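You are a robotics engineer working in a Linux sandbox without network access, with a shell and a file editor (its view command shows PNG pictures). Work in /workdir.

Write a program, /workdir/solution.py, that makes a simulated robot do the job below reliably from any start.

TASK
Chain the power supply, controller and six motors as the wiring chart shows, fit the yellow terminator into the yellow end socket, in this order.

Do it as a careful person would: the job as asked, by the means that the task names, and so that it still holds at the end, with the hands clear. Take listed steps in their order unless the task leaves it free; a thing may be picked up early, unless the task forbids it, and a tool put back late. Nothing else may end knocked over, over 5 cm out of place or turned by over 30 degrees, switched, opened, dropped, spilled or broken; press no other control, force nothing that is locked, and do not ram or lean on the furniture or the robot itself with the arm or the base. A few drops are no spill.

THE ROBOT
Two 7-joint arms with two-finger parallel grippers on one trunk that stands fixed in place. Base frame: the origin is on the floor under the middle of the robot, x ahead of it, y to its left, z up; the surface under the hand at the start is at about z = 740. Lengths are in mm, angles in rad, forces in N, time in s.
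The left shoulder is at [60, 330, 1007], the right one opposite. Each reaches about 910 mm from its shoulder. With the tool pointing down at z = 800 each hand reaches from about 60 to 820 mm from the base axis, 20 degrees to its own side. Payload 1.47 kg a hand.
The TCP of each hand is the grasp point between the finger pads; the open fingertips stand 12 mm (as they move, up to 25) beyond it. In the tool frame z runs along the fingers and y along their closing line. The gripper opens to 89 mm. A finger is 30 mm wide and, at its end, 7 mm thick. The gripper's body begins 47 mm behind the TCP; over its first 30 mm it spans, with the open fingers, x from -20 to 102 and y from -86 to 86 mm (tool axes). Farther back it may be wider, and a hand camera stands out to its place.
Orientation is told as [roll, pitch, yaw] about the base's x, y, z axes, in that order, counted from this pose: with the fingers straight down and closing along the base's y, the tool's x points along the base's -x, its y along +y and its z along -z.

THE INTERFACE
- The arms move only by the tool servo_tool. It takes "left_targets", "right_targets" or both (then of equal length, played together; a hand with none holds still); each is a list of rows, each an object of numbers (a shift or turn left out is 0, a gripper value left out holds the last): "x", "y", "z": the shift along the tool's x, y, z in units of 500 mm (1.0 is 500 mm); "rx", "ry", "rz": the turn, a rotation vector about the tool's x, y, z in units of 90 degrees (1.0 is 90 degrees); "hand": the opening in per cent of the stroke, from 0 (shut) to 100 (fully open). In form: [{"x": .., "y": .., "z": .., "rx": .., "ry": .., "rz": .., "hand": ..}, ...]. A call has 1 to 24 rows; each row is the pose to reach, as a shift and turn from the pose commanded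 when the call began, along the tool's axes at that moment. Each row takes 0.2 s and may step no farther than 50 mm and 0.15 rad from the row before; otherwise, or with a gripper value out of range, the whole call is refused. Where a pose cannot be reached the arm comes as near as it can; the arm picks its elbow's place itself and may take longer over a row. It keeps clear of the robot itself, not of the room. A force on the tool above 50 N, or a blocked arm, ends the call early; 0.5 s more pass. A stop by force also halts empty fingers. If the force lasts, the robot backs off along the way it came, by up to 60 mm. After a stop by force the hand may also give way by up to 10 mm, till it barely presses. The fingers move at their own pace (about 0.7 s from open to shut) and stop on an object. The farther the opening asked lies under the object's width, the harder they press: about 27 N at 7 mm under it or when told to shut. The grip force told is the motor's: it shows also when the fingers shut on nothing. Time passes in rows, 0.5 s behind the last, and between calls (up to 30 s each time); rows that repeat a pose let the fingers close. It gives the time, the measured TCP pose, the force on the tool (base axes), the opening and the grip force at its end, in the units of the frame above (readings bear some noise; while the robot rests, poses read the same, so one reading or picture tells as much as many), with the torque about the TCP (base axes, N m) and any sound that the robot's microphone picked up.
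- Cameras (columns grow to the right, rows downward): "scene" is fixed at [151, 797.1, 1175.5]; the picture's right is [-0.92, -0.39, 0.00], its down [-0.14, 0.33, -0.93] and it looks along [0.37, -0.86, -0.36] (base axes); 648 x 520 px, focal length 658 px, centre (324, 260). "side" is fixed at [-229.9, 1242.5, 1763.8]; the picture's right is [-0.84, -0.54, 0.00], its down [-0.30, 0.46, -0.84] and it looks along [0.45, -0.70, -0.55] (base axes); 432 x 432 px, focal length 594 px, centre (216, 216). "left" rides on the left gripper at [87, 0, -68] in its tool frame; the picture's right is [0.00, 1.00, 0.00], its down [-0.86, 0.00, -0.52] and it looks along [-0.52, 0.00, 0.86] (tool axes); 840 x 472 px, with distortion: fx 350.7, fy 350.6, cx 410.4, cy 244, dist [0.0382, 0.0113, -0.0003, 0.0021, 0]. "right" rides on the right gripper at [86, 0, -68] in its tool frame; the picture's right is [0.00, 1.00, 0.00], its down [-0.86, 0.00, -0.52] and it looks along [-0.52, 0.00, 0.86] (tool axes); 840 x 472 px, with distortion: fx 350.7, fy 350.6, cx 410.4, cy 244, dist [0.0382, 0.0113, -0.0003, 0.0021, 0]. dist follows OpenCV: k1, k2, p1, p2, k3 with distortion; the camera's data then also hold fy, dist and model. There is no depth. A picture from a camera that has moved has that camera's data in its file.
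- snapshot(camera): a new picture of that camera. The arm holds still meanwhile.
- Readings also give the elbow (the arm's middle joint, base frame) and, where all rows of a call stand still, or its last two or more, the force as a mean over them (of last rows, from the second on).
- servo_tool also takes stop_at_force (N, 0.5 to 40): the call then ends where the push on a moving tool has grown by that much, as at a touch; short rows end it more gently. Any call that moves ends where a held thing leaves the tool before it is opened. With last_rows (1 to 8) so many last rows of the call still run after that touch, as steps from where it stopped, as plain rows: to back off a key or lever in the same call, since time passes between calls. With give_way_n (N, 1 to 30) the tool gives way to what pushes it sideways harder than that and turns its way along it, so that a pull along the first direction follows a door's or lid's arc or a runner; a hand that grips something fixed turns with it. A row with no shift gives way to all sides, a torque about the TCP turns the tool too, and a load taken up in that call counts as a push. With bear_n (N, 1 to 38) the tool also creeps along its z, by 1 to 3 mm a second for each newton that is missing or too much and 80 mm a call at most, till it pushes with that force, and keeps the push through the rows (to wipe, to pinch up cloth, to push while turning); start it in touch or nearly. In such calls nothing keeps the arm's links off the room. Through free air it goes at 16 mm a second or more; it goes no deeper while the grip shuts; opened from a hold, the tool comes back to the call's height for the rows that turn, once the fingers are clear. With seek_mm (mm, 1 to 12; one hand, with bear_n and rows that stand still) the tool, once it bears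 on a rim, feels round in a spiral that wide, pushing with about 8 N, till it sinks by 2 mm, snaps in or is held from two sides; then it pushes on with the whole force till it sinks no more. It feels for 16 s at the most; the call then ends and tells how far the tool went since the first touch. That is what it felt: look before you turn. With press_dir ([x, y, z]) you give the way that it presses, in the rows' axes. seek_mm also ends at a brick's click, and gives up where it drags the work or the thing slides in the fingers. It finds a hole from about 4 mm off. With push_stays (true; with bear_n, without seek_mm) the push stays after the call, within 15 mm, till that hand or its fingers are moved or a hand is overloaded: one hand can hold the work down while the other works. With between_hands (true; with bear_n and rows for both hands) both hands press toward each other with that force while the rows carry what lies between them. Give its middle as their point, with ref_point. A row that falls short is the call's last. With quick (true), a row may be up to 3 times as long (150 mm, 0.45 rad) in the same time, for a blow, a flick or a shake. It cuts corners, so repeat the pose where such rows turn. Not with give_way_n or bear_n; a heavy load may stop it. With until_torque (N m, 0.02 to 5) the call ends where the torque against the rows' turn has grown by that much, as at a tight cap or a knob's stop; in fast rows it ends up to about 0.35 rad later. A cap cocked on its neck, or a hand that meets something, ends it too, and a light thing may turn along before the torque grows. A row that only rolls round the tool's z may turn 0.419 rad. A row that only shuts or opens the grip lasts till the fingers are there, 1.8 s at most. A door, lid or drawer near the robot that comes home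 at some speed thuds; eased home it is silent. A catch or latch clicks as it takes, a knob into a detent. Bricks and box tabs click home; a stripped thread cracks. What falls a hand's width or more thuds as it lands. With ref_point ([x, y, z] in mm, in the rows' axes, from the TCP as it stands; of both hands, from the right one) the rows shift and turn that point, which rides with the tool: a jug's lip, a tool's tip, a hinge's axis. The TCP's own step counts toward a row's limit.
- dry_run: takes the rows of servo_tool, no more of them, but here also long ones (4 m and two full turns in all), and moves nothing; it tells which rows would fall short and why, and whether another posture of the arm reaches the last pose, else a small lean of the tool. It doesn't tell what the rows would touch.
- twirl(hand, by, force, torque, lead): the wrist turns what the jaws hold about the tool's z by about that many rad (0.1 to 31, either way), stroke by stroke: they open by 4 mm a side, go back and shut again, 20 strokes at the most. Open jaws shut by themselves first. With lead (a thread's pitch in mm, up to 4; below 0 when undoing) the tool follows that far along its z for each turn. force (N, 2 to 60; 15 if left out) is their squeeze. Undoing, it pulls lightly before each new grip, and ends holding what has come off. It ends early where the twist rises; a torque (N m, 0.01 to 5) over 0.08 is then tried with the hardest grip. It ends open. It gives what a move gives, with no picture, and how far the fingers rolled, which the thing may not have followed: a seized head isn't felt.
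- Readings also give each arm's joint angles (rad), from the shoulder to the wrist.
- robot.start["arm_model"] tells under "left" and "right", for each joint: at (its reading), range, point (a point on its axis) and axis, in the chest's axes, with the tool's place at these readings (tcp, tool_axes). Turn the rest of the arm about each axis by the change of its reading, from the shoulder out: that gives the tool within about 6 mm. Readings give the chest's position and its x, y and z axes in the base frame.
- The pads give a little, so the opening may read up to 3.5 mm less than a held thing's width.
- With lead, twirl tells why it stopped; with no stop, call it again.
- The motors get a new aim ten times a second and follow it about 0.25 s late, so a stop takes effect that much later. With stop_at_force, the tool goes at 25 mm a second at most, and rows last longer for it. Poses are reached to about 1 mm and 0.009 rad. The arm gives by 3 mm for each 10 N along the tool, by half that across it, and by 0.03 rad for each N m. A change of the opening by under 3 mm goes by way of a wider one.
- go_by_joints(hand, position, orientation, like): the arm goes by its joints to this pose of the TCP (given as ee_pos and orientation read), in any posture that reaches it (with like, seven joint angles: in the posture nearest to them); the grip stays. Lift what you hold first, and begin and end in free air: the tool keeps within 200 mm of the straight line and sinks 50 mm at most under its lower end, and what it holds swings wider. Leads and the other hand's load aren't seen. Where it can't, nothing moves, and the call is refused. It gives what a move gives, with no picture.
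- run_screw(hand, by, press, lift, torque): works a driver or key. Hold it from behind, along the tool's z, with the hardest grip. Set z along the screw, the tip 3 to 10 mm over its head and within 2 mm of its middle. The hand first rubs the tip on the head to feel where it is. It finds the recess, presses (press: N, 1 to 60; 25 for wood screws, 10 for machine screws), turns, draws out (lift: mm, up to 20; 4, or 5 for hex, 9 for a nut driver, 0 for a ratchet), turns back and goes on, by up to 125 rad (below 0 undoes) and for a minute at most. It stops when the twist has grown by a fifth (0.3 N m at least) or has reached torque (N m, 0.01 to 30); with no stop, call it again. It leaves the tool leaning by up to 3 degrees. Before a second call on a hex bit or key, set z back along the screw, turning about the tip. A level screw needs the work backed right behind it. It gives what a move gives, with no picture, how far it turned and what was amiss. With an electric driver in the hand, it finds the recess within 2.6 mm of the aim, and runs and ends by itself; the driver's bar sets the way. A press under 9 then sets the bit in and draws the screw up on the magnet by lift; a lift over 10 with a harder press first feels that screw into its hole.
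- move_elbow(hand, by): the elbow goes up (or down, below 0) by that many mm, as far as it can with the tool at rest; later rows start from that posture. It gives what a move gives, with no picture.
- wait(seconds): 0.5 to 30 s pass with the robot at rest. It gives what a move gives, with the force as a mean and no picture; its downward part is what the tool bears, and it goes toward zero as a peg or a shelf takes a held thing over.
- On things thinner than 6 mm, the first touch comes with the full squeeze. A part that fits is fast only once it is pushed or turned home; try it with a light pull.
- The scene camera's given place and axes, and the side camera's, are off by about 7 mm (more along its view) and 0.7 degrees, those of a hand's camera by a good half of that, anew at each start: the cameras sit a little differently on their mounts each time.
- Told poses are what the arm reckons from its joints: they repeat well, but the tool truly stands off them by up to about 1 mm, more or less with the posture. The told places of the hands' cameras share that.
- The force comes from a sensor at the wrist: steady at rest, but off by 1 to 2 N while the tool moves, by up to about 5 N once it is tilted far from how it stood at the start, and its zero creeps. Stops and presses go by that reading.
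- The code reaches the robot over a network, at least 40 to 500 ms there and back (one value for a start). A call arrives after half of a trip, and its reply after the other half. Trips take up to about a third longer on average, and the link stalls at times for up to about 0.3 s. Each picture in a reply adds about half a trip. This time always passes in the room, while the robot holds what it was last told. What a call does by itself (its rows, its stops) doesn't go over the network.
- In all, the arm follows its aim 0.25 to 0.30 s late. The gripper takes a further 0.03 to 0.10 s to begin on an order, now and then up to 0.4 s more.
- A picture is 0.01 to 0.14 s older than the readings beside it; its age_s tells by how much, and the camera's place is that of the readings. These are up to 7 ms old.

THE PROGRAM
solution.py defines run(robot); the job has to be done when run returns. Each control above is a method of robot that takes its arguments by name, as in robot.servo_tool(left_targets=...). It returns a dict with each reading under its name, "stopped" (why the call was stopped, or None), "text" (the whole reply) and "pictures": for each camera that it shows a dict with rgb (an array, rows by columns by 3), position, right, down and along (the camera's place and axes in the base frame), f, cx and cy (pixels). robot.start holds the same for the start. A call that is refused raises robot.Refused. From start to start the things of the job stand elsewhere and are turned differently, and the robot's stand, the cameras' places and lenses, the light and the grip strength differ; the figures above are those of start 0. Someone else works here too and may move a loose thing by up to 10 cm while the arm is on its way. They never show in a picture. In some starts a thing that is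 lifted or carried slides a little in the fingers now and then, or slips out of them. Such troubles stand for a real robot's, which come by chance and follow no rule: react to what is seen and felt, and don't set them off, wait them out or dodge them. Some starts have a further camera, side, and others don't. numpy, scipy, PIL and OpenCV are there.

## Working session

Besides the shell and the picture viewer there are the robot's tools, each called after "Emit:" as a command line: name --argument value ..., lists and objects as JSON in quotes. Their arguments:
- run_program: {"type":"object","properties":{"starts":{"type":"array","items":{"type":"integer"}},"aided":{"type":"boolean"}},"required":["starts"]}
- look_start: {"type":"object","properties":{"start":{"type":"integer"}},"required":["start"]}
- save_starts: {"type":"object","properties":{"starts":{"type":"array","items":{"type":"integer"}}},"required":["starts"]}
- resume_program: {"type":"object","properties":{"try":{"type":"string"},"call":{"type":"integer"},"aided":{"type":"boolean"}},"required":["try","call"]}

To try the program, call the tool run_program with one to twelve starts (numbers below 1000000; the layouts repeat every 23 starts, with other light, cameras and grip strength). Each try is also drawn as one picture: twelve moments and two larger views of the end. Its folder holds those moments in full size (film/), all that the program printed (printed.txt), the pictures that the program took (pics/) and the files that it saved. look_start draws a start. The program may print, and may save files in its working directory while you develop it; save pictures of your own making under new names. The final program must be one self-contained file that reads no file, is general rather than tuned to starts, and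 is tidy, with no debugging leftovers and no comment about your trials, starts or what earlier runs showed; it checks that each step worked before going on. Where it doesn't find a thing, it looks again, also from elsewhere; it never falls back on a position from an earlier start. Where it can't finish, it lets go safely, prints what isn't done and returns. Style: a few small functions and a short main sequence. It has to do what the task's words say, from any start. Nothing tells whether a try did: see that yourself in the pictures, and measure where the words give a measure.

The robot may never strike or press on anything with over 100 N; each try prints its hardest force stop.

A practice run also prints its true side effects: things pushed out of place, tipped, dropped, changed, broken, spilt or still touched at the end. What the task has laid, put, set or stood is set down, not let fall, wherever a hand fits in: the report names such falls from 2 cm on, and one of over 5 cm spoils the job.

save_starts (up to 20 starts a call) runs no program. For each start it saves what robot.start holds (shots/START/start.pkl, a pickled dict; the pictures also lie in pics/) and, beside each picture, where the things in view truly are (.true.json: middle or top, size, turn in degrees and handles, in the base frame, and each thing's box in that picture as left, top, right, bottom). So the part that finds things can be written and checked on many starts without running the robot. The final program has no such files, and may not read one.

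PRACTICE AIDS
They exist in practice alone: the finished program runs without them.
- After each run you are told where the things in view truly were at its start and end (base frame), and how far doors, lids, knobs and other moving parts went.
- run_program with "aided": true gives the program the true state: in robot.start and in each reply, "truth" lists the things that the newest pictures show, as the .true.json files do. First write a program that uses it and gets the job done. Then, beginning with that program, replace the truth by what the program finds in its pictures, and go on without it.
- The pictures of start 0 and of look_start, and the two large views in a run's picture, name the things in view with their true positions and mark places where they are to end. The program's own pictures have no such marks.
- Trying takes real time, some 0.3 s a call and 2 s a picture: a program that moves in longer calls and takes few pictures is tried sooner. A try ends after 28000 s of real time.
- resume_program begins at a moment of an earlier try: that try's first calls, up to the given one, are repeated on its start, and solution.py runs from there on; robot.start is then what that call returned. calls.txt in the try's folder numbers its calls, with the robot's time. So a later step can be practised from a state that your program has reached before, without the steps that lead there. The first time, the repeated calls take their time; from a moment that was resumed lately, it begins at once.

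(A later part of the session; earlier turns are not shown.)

View /workdir/v/hand0.png

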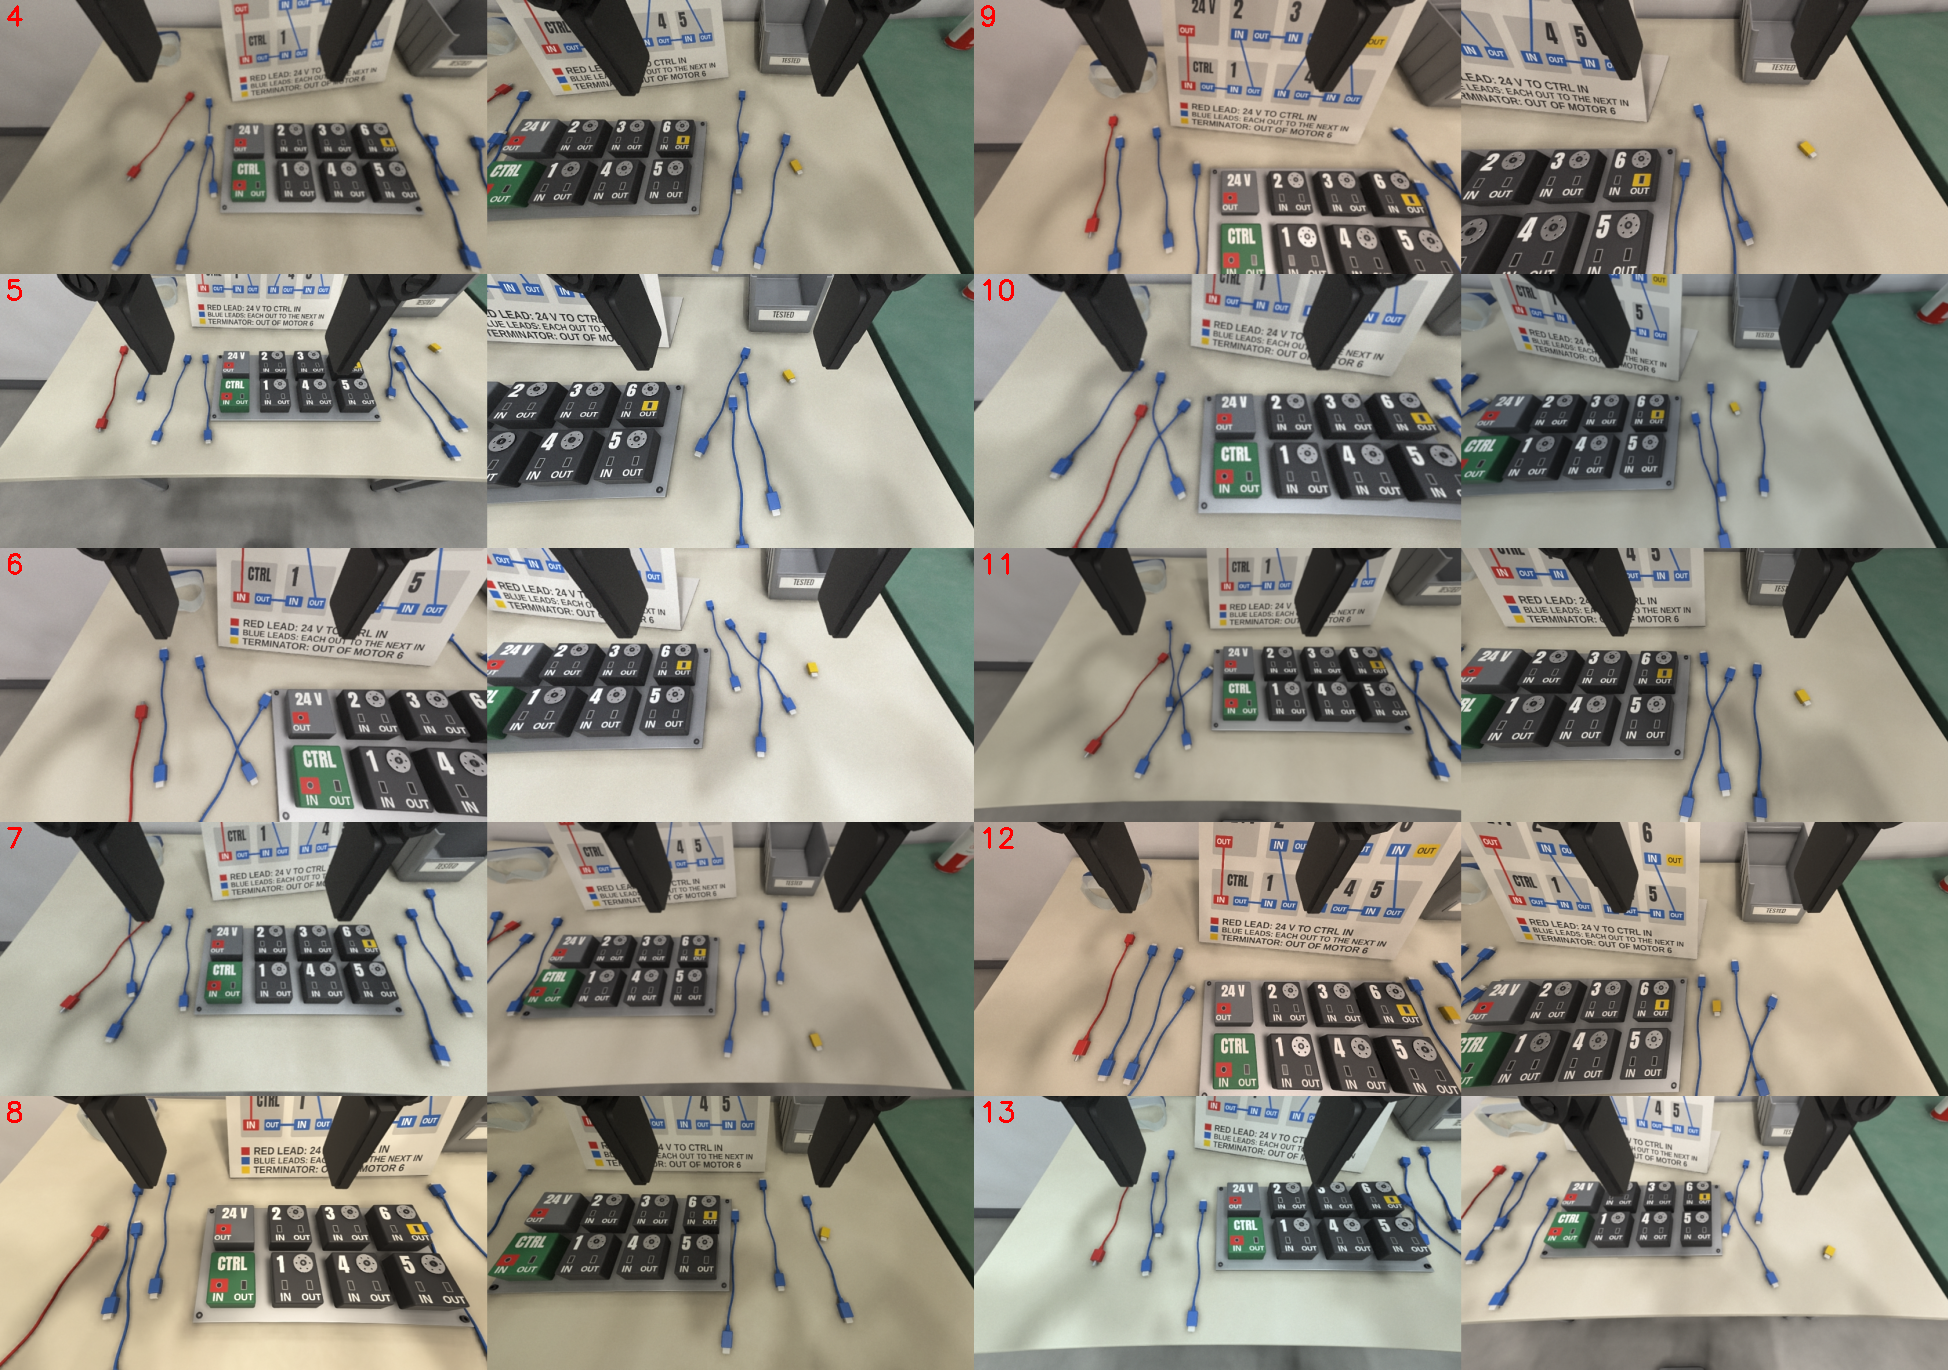

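View /workdir/v/hand1.png

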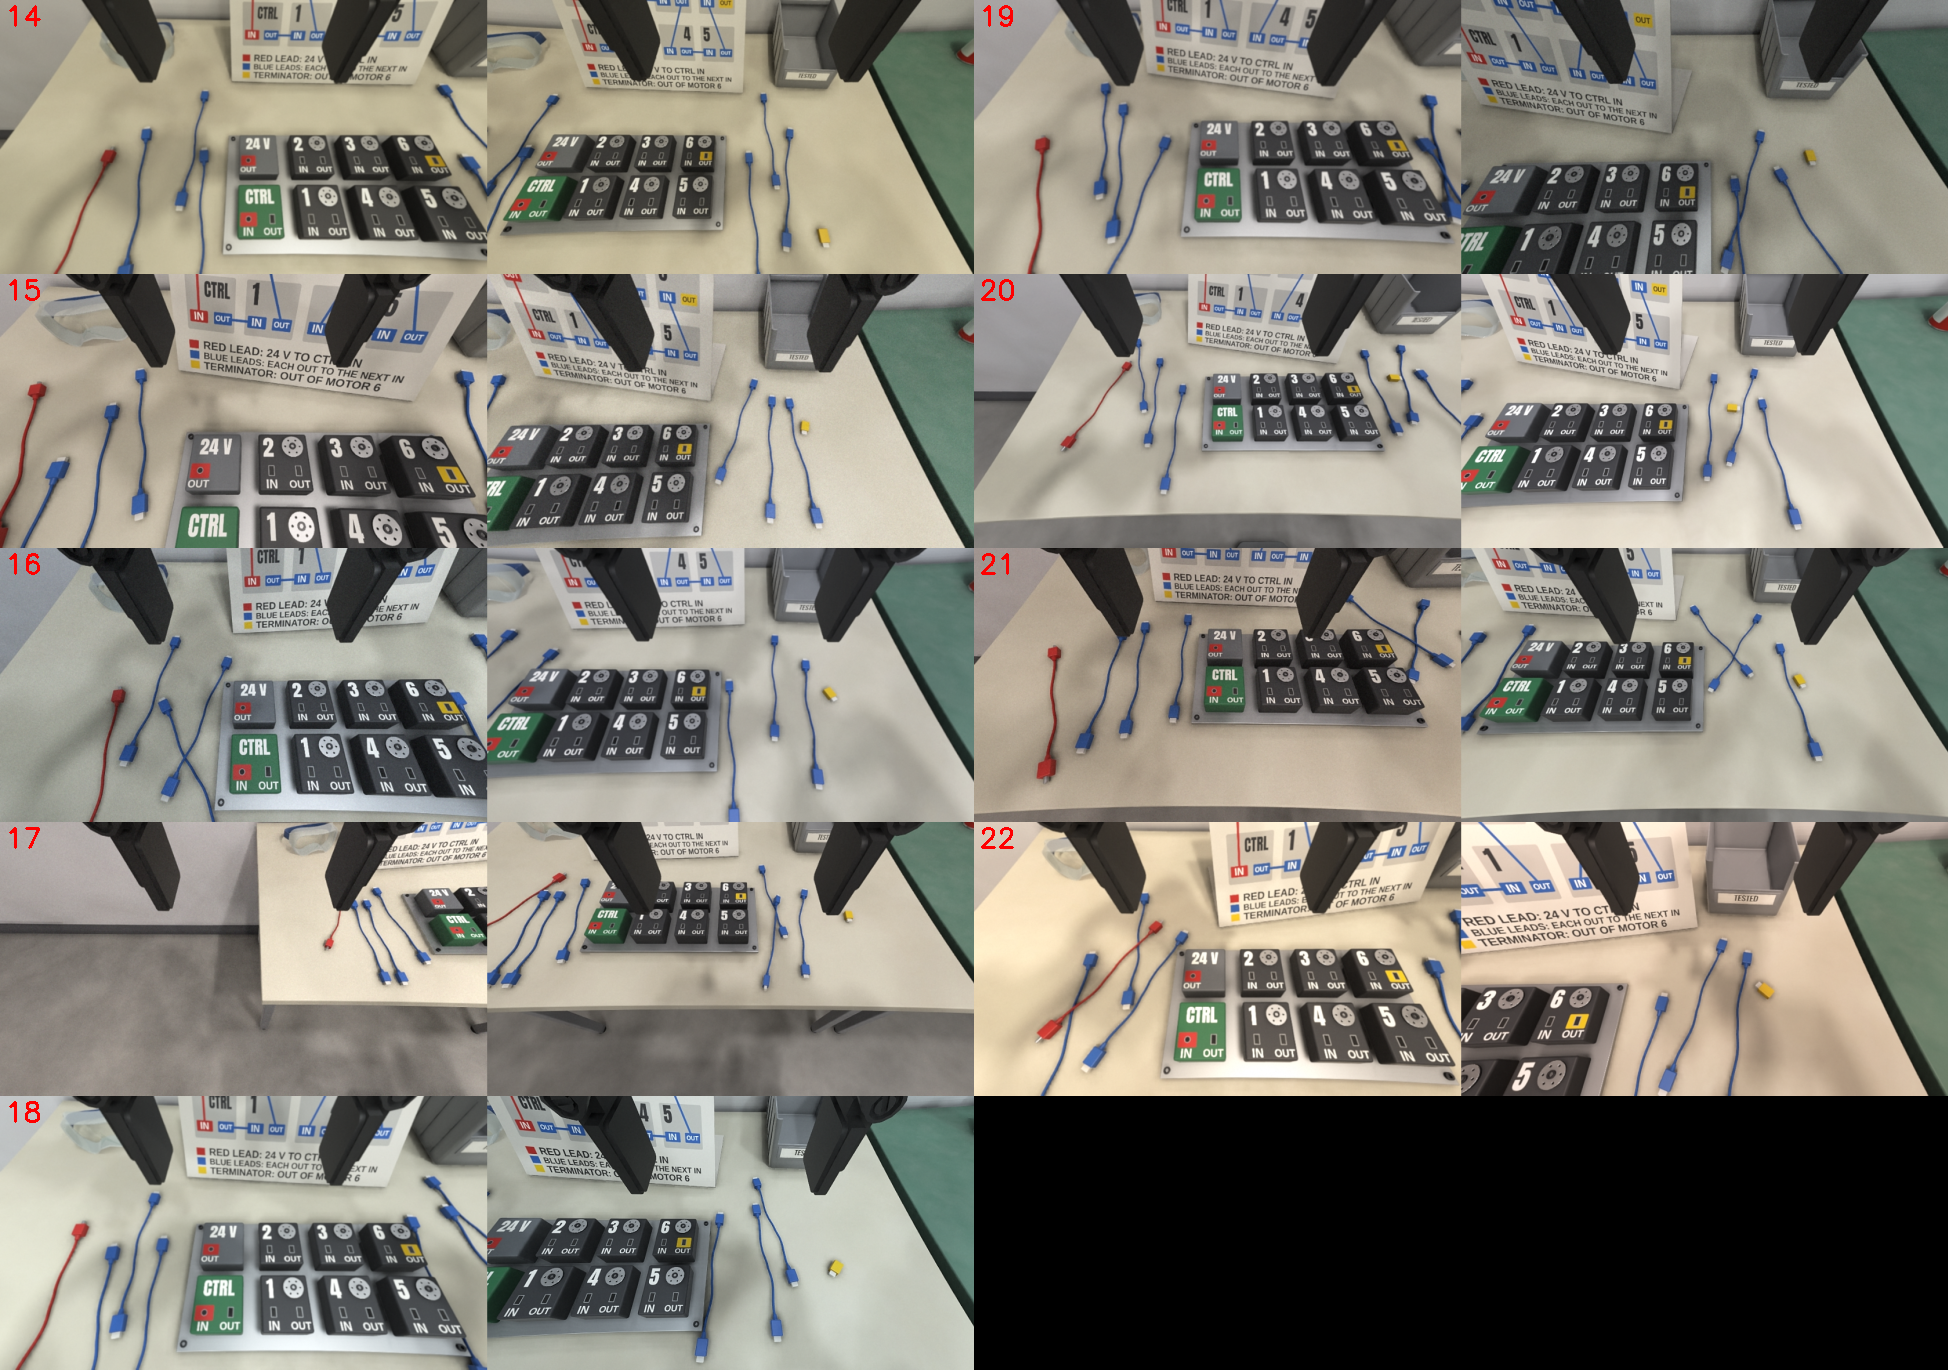

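```bash
mkdir -p /workdir/dev; cd /workdir/dev; cat > base.py <<'EOF'
import numpy as np, cv2, pickle, time
from scipy.spatial.transform import Rotation as Rot
np.set_printoptions(precision=2, suppress=True, linewidth=170)
DOWN = np.diag([-1.0, 1.0, -1.0])
def unit(v):
    v = np.asarray(v, float); return v/np.linalg.norm(v)
def pose(p, R):
    T = np.eye(4); T[:3,:3] = R; T[:3,3] = p; return T
def rot(axis, deg): return Rot.from_rotvec(unit(axis)*np.radians(deg)).as_matrix()
def frame(z, x):
    z = unit(z); x = unit(np.asarray(x,float)-np.dot(x,z)*z); return np.column_stack([x, np.cross(z,x), z])
def rpy(R): return Rot.from_matrix(R@DOWN).as_euler('xyz')
def read_pose(r, h): return pose(r[h+'_ee_pos'], Rot.from_euler('xyz', r[h+'_orientation']).as_matrix()@DOWN)
def between(A, B, t):
    d = Rot.from_matrix(A[:3,:3].T@B[:3,:3]).as_rotvec()
    return pose(A[:3,3]*(1-t)+B[:3,3]*t, A[:3,:3]@Rot.from_rotvec(d*t).as_matrix())
def row(A, B, hand=None):
    D = np.linalg.inv(A)@B
    r = dict(zip(('x','y','z'), map(float, D[:3,3]/500)))
    r.update(zip(('rx','ry','rz'), map(float, Rot.from_matrix(D[:3,:3]).as_rotvec()/(np.pi/2))))
    if hand is not None: r['hand'] = float(np.clip(hand/0.888, 0, 100))
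    return r
class Rig:
    def __init__(s, robot):
        s.robot = robot; s.r = robot.start; s.n = 0; s.log = []
        s.cmd = {h: read_pose(s.r, h) for h in ('left','right')}
    def at(s, h): return read_pose(s.r, h)
    def sync(s, h): s.cmd[h] = s.at(h)
    def move(s, goals, step=40, turn=0.13, hand=None, **kw):
        n = 1
        for h, B in goals.items():
            D = np.linalg.inv(s.cmd[h])@B
            n = max(n, int(np.ceil(np.linalg.norm(D[:3,3])/step)), int(np.ceil(Rot.from_matrix(D[:3,:3]).magnitude()/turn)))
        paths = {h: [between(s.cmd[h], B, (i+1)/n) for i in range(n)] for h, B in goals.items()}
        for i in range(0, n, 20):
            a = {h+'_targets': [row(s.cmd[h], P, hand) for P in p[i:i+20]] for h, p in paths.items()}
            s.r = s.robot.servo_tool(**a, **kw)
            for h, p in paths.items(): s.cmd[h] = p[i:i+20][-1]
            if s.r['stopped']:
                print('STOP', s.r['stopped'])
                for h in paths: s.sync(h)
                return False
        for h, B in goals.items():
            E = np.linalg.inv(B)@s.at(h)
            if np.linalg.norm(E[:3,3]) > 3 or Rot.from_matrix(E[:3,:3]).magnitude() > 0.03:
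                print('OFF', h, E[:3,3], Rot.from_matrix(E[:3,:3]).as_rotvec()); print(s.r['text'])
        return True
    def grip(s, h, w):
        s.r = s.robot.servo_tool(**{h+'_targets': [{'hand': float(np.clip(w/0.888,0,100))}]})
        return s.r[h+'_opening']
    def jump(s, h, T, like=None):
        kw = {} if like is None else {'like': [float(a) for a in like]}
        s.r = s.robot.go_by_joints(hand=h, position=[float(a) for a in T[:3,3]], orientation=[float(a) for a in rpy(T[:3,:3])], **kw)
        s.cmd[h] = T.copy()
        if s.r['stopped']: print('STOP', s.r['stopped']); s.sync(h)
    def snap(s, c, name=None):
        r = s.robot.snapshot(camera=c)
        p = r['pictures'][c]
        if name:
            pickle.dump({'pic': p, 'r': {k: v for k, v in s.r.items() if k != 'pictures'}, 'truth': r.get('truth')}, open(name+'.pkl','wb'))
        return p
    def show(s, h, tag=''):
        r = s.r
        print(tag, 't=%.1f'%r['time_s'], h, r[h+'_ee_pos'], r[h+'_orientation'], 'F', r[h+'_contact_force'], 'M', r[h+'_moment'], 'w', r[h+'_opening'], r[h+'_gripper_force'], 'q', r[h+'_joint angles'], r['stopped'])
EOF
cat > e1.py <<'EOF'
def run(robot):
    import os; print(os.getcwd(), os.listdir('.'), os.path.exists('/workdir/dev'))
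    g = Rig(robot)
    t=time.time()
    g.move({'right': pose([450,-330,1000], DOWN), 'left': pose([450,300,1000], DOWN)})
    print(g.r['text']); print(g.r.keys(), list(g.r['pictures']), time.time()-t)
    # camera straight down over things
    Rv = rot([0,1,0], 31.2)@DOWN
    def cam_at(p, R): return pose(np.array(p)-R@np.array([87,0,-68.]), R)
    g.move({'right': cam_at([450,-190,940], Rv), 'left': cam_at([420,270,880], Rv)})
    g.show('right'); g.show('left')
    t=time.time()
    g.snap('right','a'); g.snap('left','b'); print(time.time()-t)
    g.move({'right': cam_at([450,-90,1000], Rv), 'left': cam_at([420,313,850], Rv)})
    g.snap('right','c'); g.snap('left','d')
    g.move({'right': cam_at([400,-200,890], Rv), 'left': cam_at([420,225,850], Rv)})
    g.snap('right','e'); g.snap('left','f')
    # look at the other gripper
    g.move({'right': pose([450,-200,1000], DOWN), 'left': pose([450,200,1000], DOWN)})
    g.move({'left': pose([450,110,950], DOWN)}, hand=16)
    Rc = frame([0,1,0],[0,0,-1]); Rc = Rc@rot([0,1,0],31.2)
    g.move({'right': cam_at([430,-110,1000], Rc)})
    g.show('right'); g.snap('right','g')
    g.move({'left': pose([450,110,950], rot([0,0,1],-90)@DOWN)})
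    g.show('left'); g.snap('right','h')
    g.grip('left', 40); print(g.r['text']); g.snap('right','i')
    g.snap('left','j'); g.snap('scene','k')
EOF
cat base.py e1.py > ../solution.py
```

```text
(no output)
```

Emit:
run_program --starts '[0]' --aided true

```text
start 0: the program ran to its end; ended at 21 s after 20 calls; force stops 0; side effects: none; picture: runs/003_start0/film.png
truly, at the start (base frame, mm): red lead middle [529.0, 323.0, 743.0]; red plug middle [417.0, 313.0, 746.0], turned -85.0 degrees; red plug middle [641.0, 333.0, 746.0], turned -85.0 degrees; blue lead middle [383.0, 193.0, 743.0]; blue plug middle [286.0, 248.0, 746.0], turned -120.0 degrees; blue plug middle [478.0, 134.0, 746.0], turned -124.0 degrees; blue lead middle [526.0, 259.0, 743.0]; blue plug middle [419.0, 225.0, 746.0], turned -73.0 degrees; blue plug middle [632.0, 291.0, 746.0], turned -73.0 degrees; blue lead middle [477.0, 160.0, 743.0]; blue plug middle [369.0, 179.0, 746.0], turned -110.0 degrees; blue plug middle [588.0, 164.0, 746.0], turned -82.0 degrees; blue lead middle [520.0, -308.0, 743.0]; blue plug middle [411.0, -285.0, 746.0], turned -100.0 degrees; blue plug middle [630.0, -329.0, 746.0], turned -97.0 degrees; blue lead middle [531.0, -311.0, 744.0]
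truly, at the end (base frame, mm): red lead middle [529.0, 310.0, 743.0]; red plug middle [421.0, 280.0, 746.0], turned -75.0 degrees; red plug middle [639.0, 333.0, 746.0], turned -80.0 degrees; blue lead middle [383.0, 193.0, 743.0]; blue plug middle [286.0, 248.0, 746.0], turned -120.0 degrees; blue plug middle [478.0, 134.0, 746.0], turned -124.0 degrees; blue lead middle [522.0, 232.0, 743.0]; blue plug middle [416.0, 203.0, 746.0], turned -85.0 degrees; blue plug middle [619.0, 286.0, 746.0], turned -54.0 degrees; blue lead middle [477.0, 160.0, 743.0]; blue plug middle [369.0, 179.0, 746.0], turned -110.0 degrees; blue plug middle [588.0, 164.0, 746.0], turned -82.0 degrees; blue lead middle [520.0, -308.0, 743.0]; blue plug middle [630.0, -329.0, 746.0], turned -97.0 degrees; blue lead middle [531.0, -311.0, 744.0]; blue plug middle [429.0, -355.0, 746.0], turned -69.0 degrees
04.9]
right hand out of reach, approached as far as the arm can: row 13 (row 13: joint 2, 7 at its end (1 is at the shoulder); short by 12.0 mm and 0.122 rad)
right joints allow a turn about the tool's z of: [6.283, 0.0]
chest position: [-0.1, 0.1, 1006.9]
chest axes: [[1.0, 0.0001, 0.0], [-0.0001, 1.0, 0.0], [0.0, 0.0, 1.0]]
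 t=14.0 right [431.3, -28.8, 1036.9] [0.166, -0.901, 1.241] F [1.3, 0.4, -0.3] M [-0.01, 0.12, 0.13] w 88.8 0.0 q [2.286, -2.019, -1.012, 2.356, -1.477, 1.361, -3.061] None
OFF left [ 6.5  1.6 -0.5] [ 0.01 -0.01 -0.2 ]
time_s: 19.2
left_ee_pos: [451.6, 116.5, 950.5]
left_orientation: [-0.007, -0.014, -1.37]
left_contact_force: [-0.1, 0.2, 0.0]
left_moment: [-0.04, -0.01, 0.0]
left_opening: 15.5
left_gripper_force: 0.1
left_joint angles: [2.628, -1.822, -0.885, 2.025, -1.503, 2.276, -3.063]
left_elbow: [334.1, 437.9, 967.1]
left hand out of reach, approached as far as the arm can: row 12 (row 12: joint 7 at its end (1 is at the shoulder); short by 0.0 mm and 0.07 rad)
right_ee_pos: [431.3, -29.4, 1037.1]
right_orientation: [0.166, -0.899, 1.239]
right_contact_force: [1.3, 0.4, 0.0]
right_moment: [-0.04, 0.13, 0.14]
right_opening: 88.8
right_gripper_force: 0.0
right_joint angles: [2.285, -2.018, -1.012, 2.358, -1.475, 1.361, -3.061]
right_elbow: [273.9, -510.0, 905.7]
left joints allow a turn about the tool's z of: [0.0, -6.109]
chest position: [-0.1, -0.0, 1006.9]
chest axes: [[1.0, -0.0001, 0.0], [0.0001, 1.0, 0.0], [0.0, 0.0, 1.0]]
 t=19.2 left [451.6, 116.5, 950.5] [-0.007, -0.014, -1.37] F [-0.1, 0.2, 0.0] M [-0.04, -0.01, 0.0] w 15.5 0.1 q [2.628, -1.822, -0.885, 2.025, -1.503, 2.276, -3.063] None
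time_s: 20.3
left_ee_pos: [451.5, 116.6, 950.5]
left_orientation: [-0.005, -0.014, -1.37]
left_contact_force: [-0.1, 0.0, -0.2]
left_mean force: [0.04, 0.01, -0.12]
left_moment: [0.0, -0.02, 0.0]
left_opening: 39.5
left_gripper_force: 0.2
left_joint angles: [2.628, -1.82, -0.887, 2.025, -1.501, 2.276, -3.061]
left_elbow: [334.1, 437.9, 967.1]
right_ee_pos: [431.3, -29.1, 1037.1]
right_orientation: [0.166, -0.899, 1.239]
right_contact_force: [1.4, 0.5, -0.3]
right_mean force: [1.36, 0.45, -0.19]
right_moment: [0.0, 0.13, 0.14]
right_opening: 88.8
right_gripper_force: 0.1
right_joint angles: [2.285, -2.018, -1.012, 2.358, -1.475, 1.361, -3.061]
right_elbow: [274.9, -509.9, 906.0]
left joints allow a turn about the tool's z of: [0.0, -6.109]
chest position: [-0.1, 0.1, 1006.9]
chest axes: [[1.0, 0.0, 0.0], [0.0, 1.0, 0.0], [0.0, 0.0, 1.0]]
```

```bash
cd /workdir/runs/003_start0; ls -R . | head -80; cat calls.txt | cut -c1-200; head -30 printed.txt; cat > /workdir/dev/mont.py <<'EOF'
import sys,pickle,cv2,numpy as np,glob,os
# mont.py out cols scale files...
out,cols,sc=sys.argv[1],int(sys.argv[2]),float(sys.argv[3])
ims=[]
for f in sys.argv[4:]:
    crop=None
    if ':' in f: f,c=f.split(':'); crop=list(map(int,c.split(',')))
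    if f.endswith('.pkl'): im=pickle.load(open(f,'rb'))['pic']['rgb'][...,::-1]
    else: im=cv2.imread(f)
    if crop: im=im[crop[1]:crop[3],crop[0]:crop[2]]
    im=cv2.resize(np.ascontiguousarray(im),None,fx=sc,fy=sc,interpolation=cv2.INTER_AREA if sc<1 else cv2.INTER_CUBIC)
    cv2.putText(im,os.path.basename(f)[:-4],(4,16),0,0.55,(255,0,255),2); ims.append(im)
H=max(i.shape[0] for i in ims); W=max(i.shape[1] for i in ims)
R=(len(ims)+cols-1)//cols
o=np.zeros((R*H,cols*W,3),np.uint8)
for k,i in enumerate(ims): o[k//cols*H:k//cols*H+i.shape[0],k%cols*W:k%cols*W+i.shape[1]]=i
cv2.imwrite('/workdir/v/'+out+'.png',o)
EOF
python3 /workdir/dev/mont.py m 2 1 [a-j].pkl
```

```text
.:
a.pkl
b.pkl
c.pkl
calls.txt
d.pkl
e.pkl
f.pkl
film
film.png
g.pkl
h.pkl
i.pkl
j.pkl
k.pkl
pics
printed.txt
solution.py

./film:
00_0s.png
01_0s.png
02_6s.png
03_6s.png
04_11s.png
05_11s.png
06_19s.png
07_19s.png
08_20s.png
09_20s.png
10_21s.png
11_21s.png

./pics:
000_left.json
000_left.png
000_right.json
000_right.png
000_scene.json
000_scene.png
000_side.json
000_side.png
003_right.json
003_right.png
004_left.json
004_left.png
007_right.json
007_right.png
008_left.json
008_left.png
010_right.json
010_right.png
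011_left.json
011_left.png
016_right.json
016_right.png
019_right.json
019_right.png
021_right.json
021_right.png
022_left.json
022_left.png
023_scene.json
023_scene.png
1 1.8 s servo_tool
2 4.0 s servo_tool
3 4.1 s snapshot
4 4.2 s snapshot
5 5.5 s servo_tool
6 5.6 s snapshot
7 5.7 s snapshot
8 7.3 s servo_tool
9 7.3 s snapshot
10 7.4 s snapshot
11 9.4 s servo_tool
12 10.6 s servo_tool
13 14.0 s servo_tool
14 14.1 s snapshot
15 19.2 s servo_tool
16 19.3 s snapshot
17 20.3 s servo_tool
18 20.3 s snapshot
19 20.4 s snapshot
20 20.5 s snapshot
/workdir/runs/003_start0 ['.link', 'solution.py', 'printed.txt', 'pics'] True
time_s: 1.8
left_ee_pos: [450.1, 300.1, 1000.1]
left_orientation: [-0.002, 0.0, 0.0]
left_contact_force: [0.1, -0.1, -0.5]
left_moment: [0.02, 0.0, 0.0]
left_opening: 88.8
left_gripper_force: 0.0
left_joint angles: [0.281, -0.288, -0.185, 2.238, -0.054, 1.189, -3.018]
left_elbow: [30.1, 348.9, 1302.9]
right_ee_pos: [450.1, -330.1, 1000.0]
right_orientation: [-0.002, 0.002, 0.0]
right_contact_force: [0.3, -0.2, -0.3]
right_moment: [0.02, 0.03, 0.0]
right_opening: 88.8
right_gripper_force: 0.1
right_joint angles: [1.114, -0.529, -0.934, 2.217, -0.436, 1.29, -2.759]
right_elbow: [44.0, -456.9, 1275.9]
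left joints allow a turn about the tool's z of: [0.0, -6.283]
right joints allow a turn about the tool's z of: [6.109, -0.873]
chest position: [0.1, 0.0, 1006.9]
chest axes: [[1.0, 0.0001, -0.0002], [-0.0001, 1.0, 0.0], [0.0002, 0.0, 1.0]]
dict_keys(['stopped', 'text', 'time_s', 'left_ee_pos', 'left_orientation', 'left_contact_force', 'left_moment', 'left_opening', 'left_gripper_force', 'left_joint angles', 'left_elbow', 'right_ee_pos', 'right_orientation', 'right_contact_force', 'right_moment', 'right_opening', 'right_gripper_force', 'right_joint angles', 'right_elbow', "left joints allow a turn about the tool's z of", "right joints allow a turn about the tool's z of", 'chest position', 'chest axes', 'truth', 'pictures']) [] 1.0554265975952148
 t=4.0 right [489.7, -189.5, 837.2] [0.0, 0.547, -0.003] F [-0.2, -0.4, 0.1] M [0.06, 0.0, -0.08] w 88.8 0.0 q [2.623, -0.787, -2.161, 1.693, -0.391, 1.511, -2.534] None
 t=4.0 left [459.0, 269.9, 777.4] [-0.002, 0.548, -0.002] F [0.4, 0.1, -0.2] M [-0.01, 0.06, 0.04] w 88.8 0.2 q [0.096, 0.497, 0.023, 1.943, 0.054, 1.244, -3.056] None
3.108243227005005
OFF left [ 4.08 -9.8  -9.26] [ 0.01 -0.01  0.02]
time_s: 5.5
left_ee_pos: [460.5, 303.2, 756.8]
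left_orientation: [-0.026, 0.539, -0.026]
```

View /workdir/v/m.png

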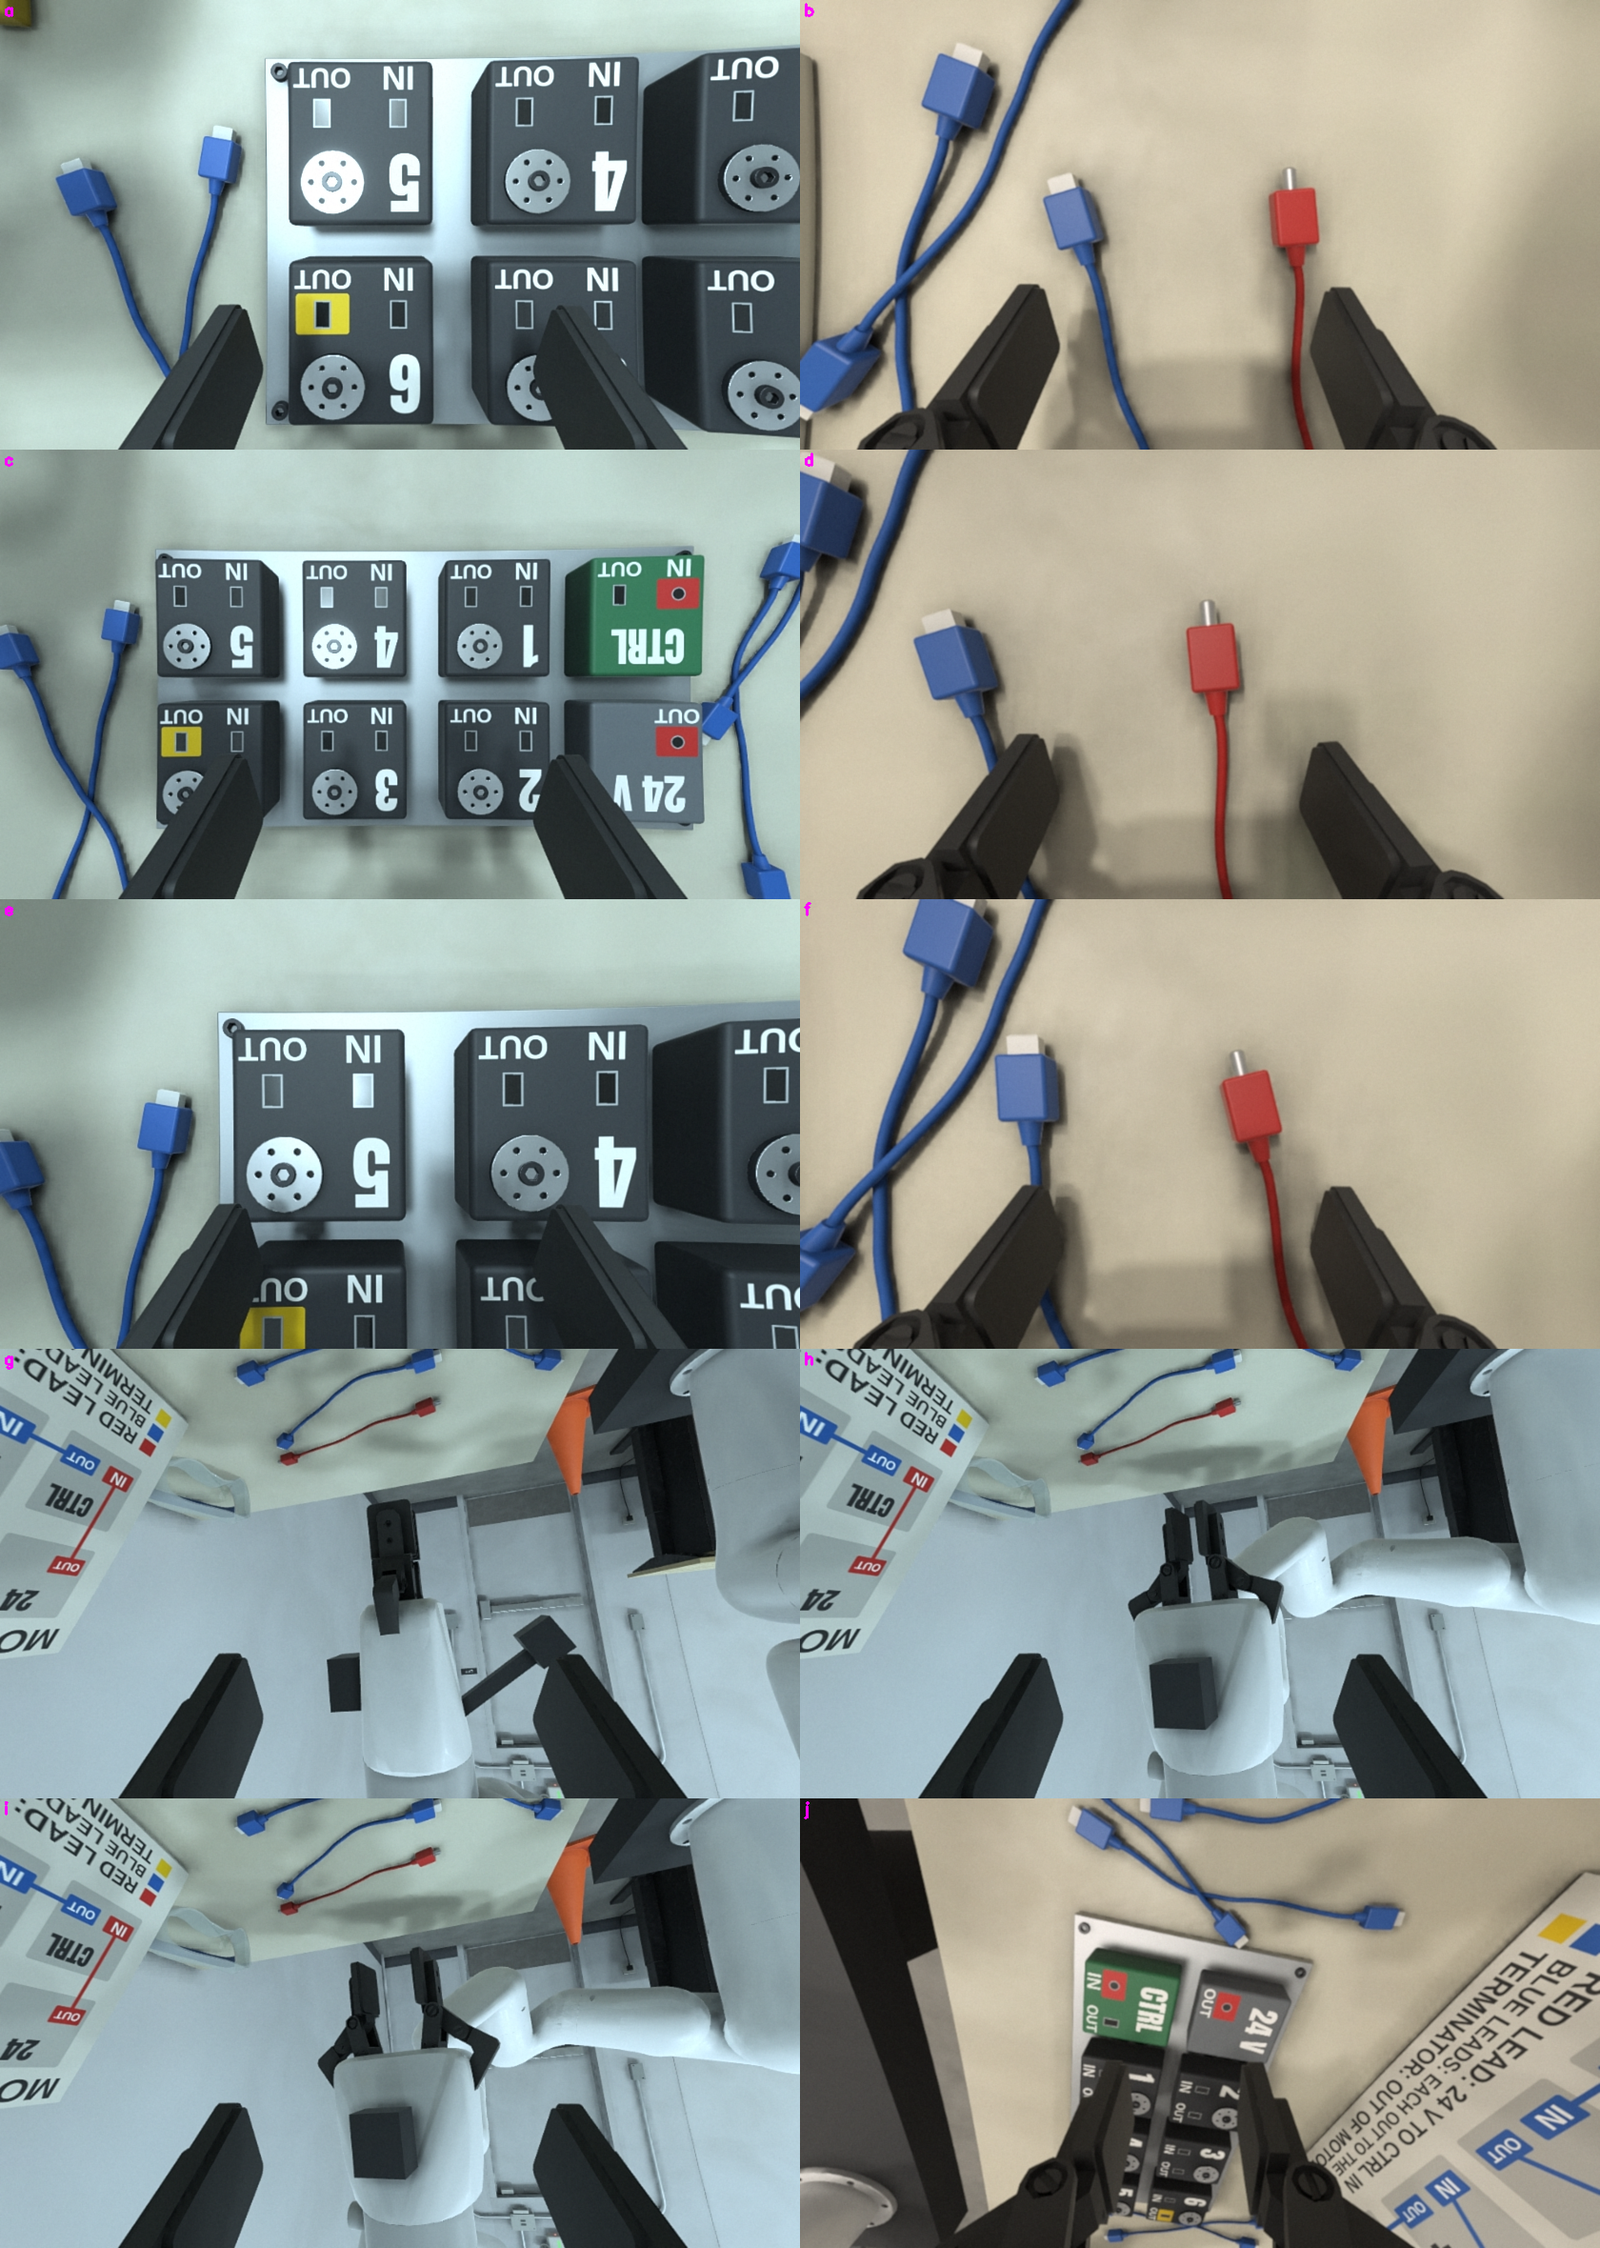

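```bash
cd /workdir/runs/003_start0; cat > /workdir/dev/cam.py <<'EOF'
import numpy as np, cv2, pickle
np.set_printoptions(precision=2, suppress=True, linewidth=170)
def load(f): return pickle.load(open(f,'rb'))
def KD(p): return np.array([[p['f'],0,p['cx']],[0,p.get('fy',p['f']),p['cy']],[0,0,1.]]), np.array(p.get('dist',[0]*5),float)
def axes(p): return np.column_stack([p['right'],p['down'],p['along']])
def proj(p,X):
    K,D=KD(p); X=np.asarray(X,float).reshape(-1,3); c=(X-p['position'])@axes(p)
    return cv2.projectPoints(c,np.zeros(3),np.zeros(3),K,D)[0].reshape(-1,2)
def ray(p,uv):
    K,D=KD(p); n=cv2.undistortPoints(np.asarray(uv,float).reshape(-1,1,2),K,D).reshape(-1,2)
    return np.column_stack([n,np.ones(len(n))])@axes(p).T
def onz(p,uv,z):
    d=ray(p,uv); return p['position']+d*((z-p['position'][2])/d[:,2])[:,None]
def ortho(p,o,u,v,nu,nv,s):
    a,b=np.meshgrid(np.arange(nu)*s,np.arange(nv)*s)
    X=np.asarray(o,float)+a[...,None]*np.asarray(u,float)+b[...,None]*np.asarray(v,float)
    m=proj(p,X).reshape(nv,nu,2).astype(np.float32)
    return cv2.remap(p['rgb'],m[...,0],m[...,1],cv2.INTER_CUBIC)
EOF
cat > /tmp/t.py <<'EOF'
import sys; sys.path.insert(0,'/workdir/dev')
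from cam import *
o=[]
for n in 'ca':
    p=load(n+'.pkl')['pic']
    im=ortho(p,[540,100,777],[0,-1,0],[-1,0,0],1800,850,0.2)
    for k in range(0,1800,100): cv2.putText(im,str(100-k//5),(k,12),0,0.4,(255,0,255),1); cv2.line(im,(k,0),(k,20),(255,0,255))
    for k in range(0,850,100): cv2.putText(im,str(540-k//5),(0,k),0,0.4,(255,0,255),1); cv2.line(im,(0,k),(30,k),(255,0,255))
    o.append(im)
cv2.imwrite('/workdir/v/m.png',np.vstack(o)[...,::-1])
EOF
python3 /tmp/t.py; python3 /workdir/dev/mont.py m2 3 2.5 g.pkl:320,140,620,460 h.pkl:320,140,620,460 d.pkl:80,120,500,320
```

```text
(no output)
```

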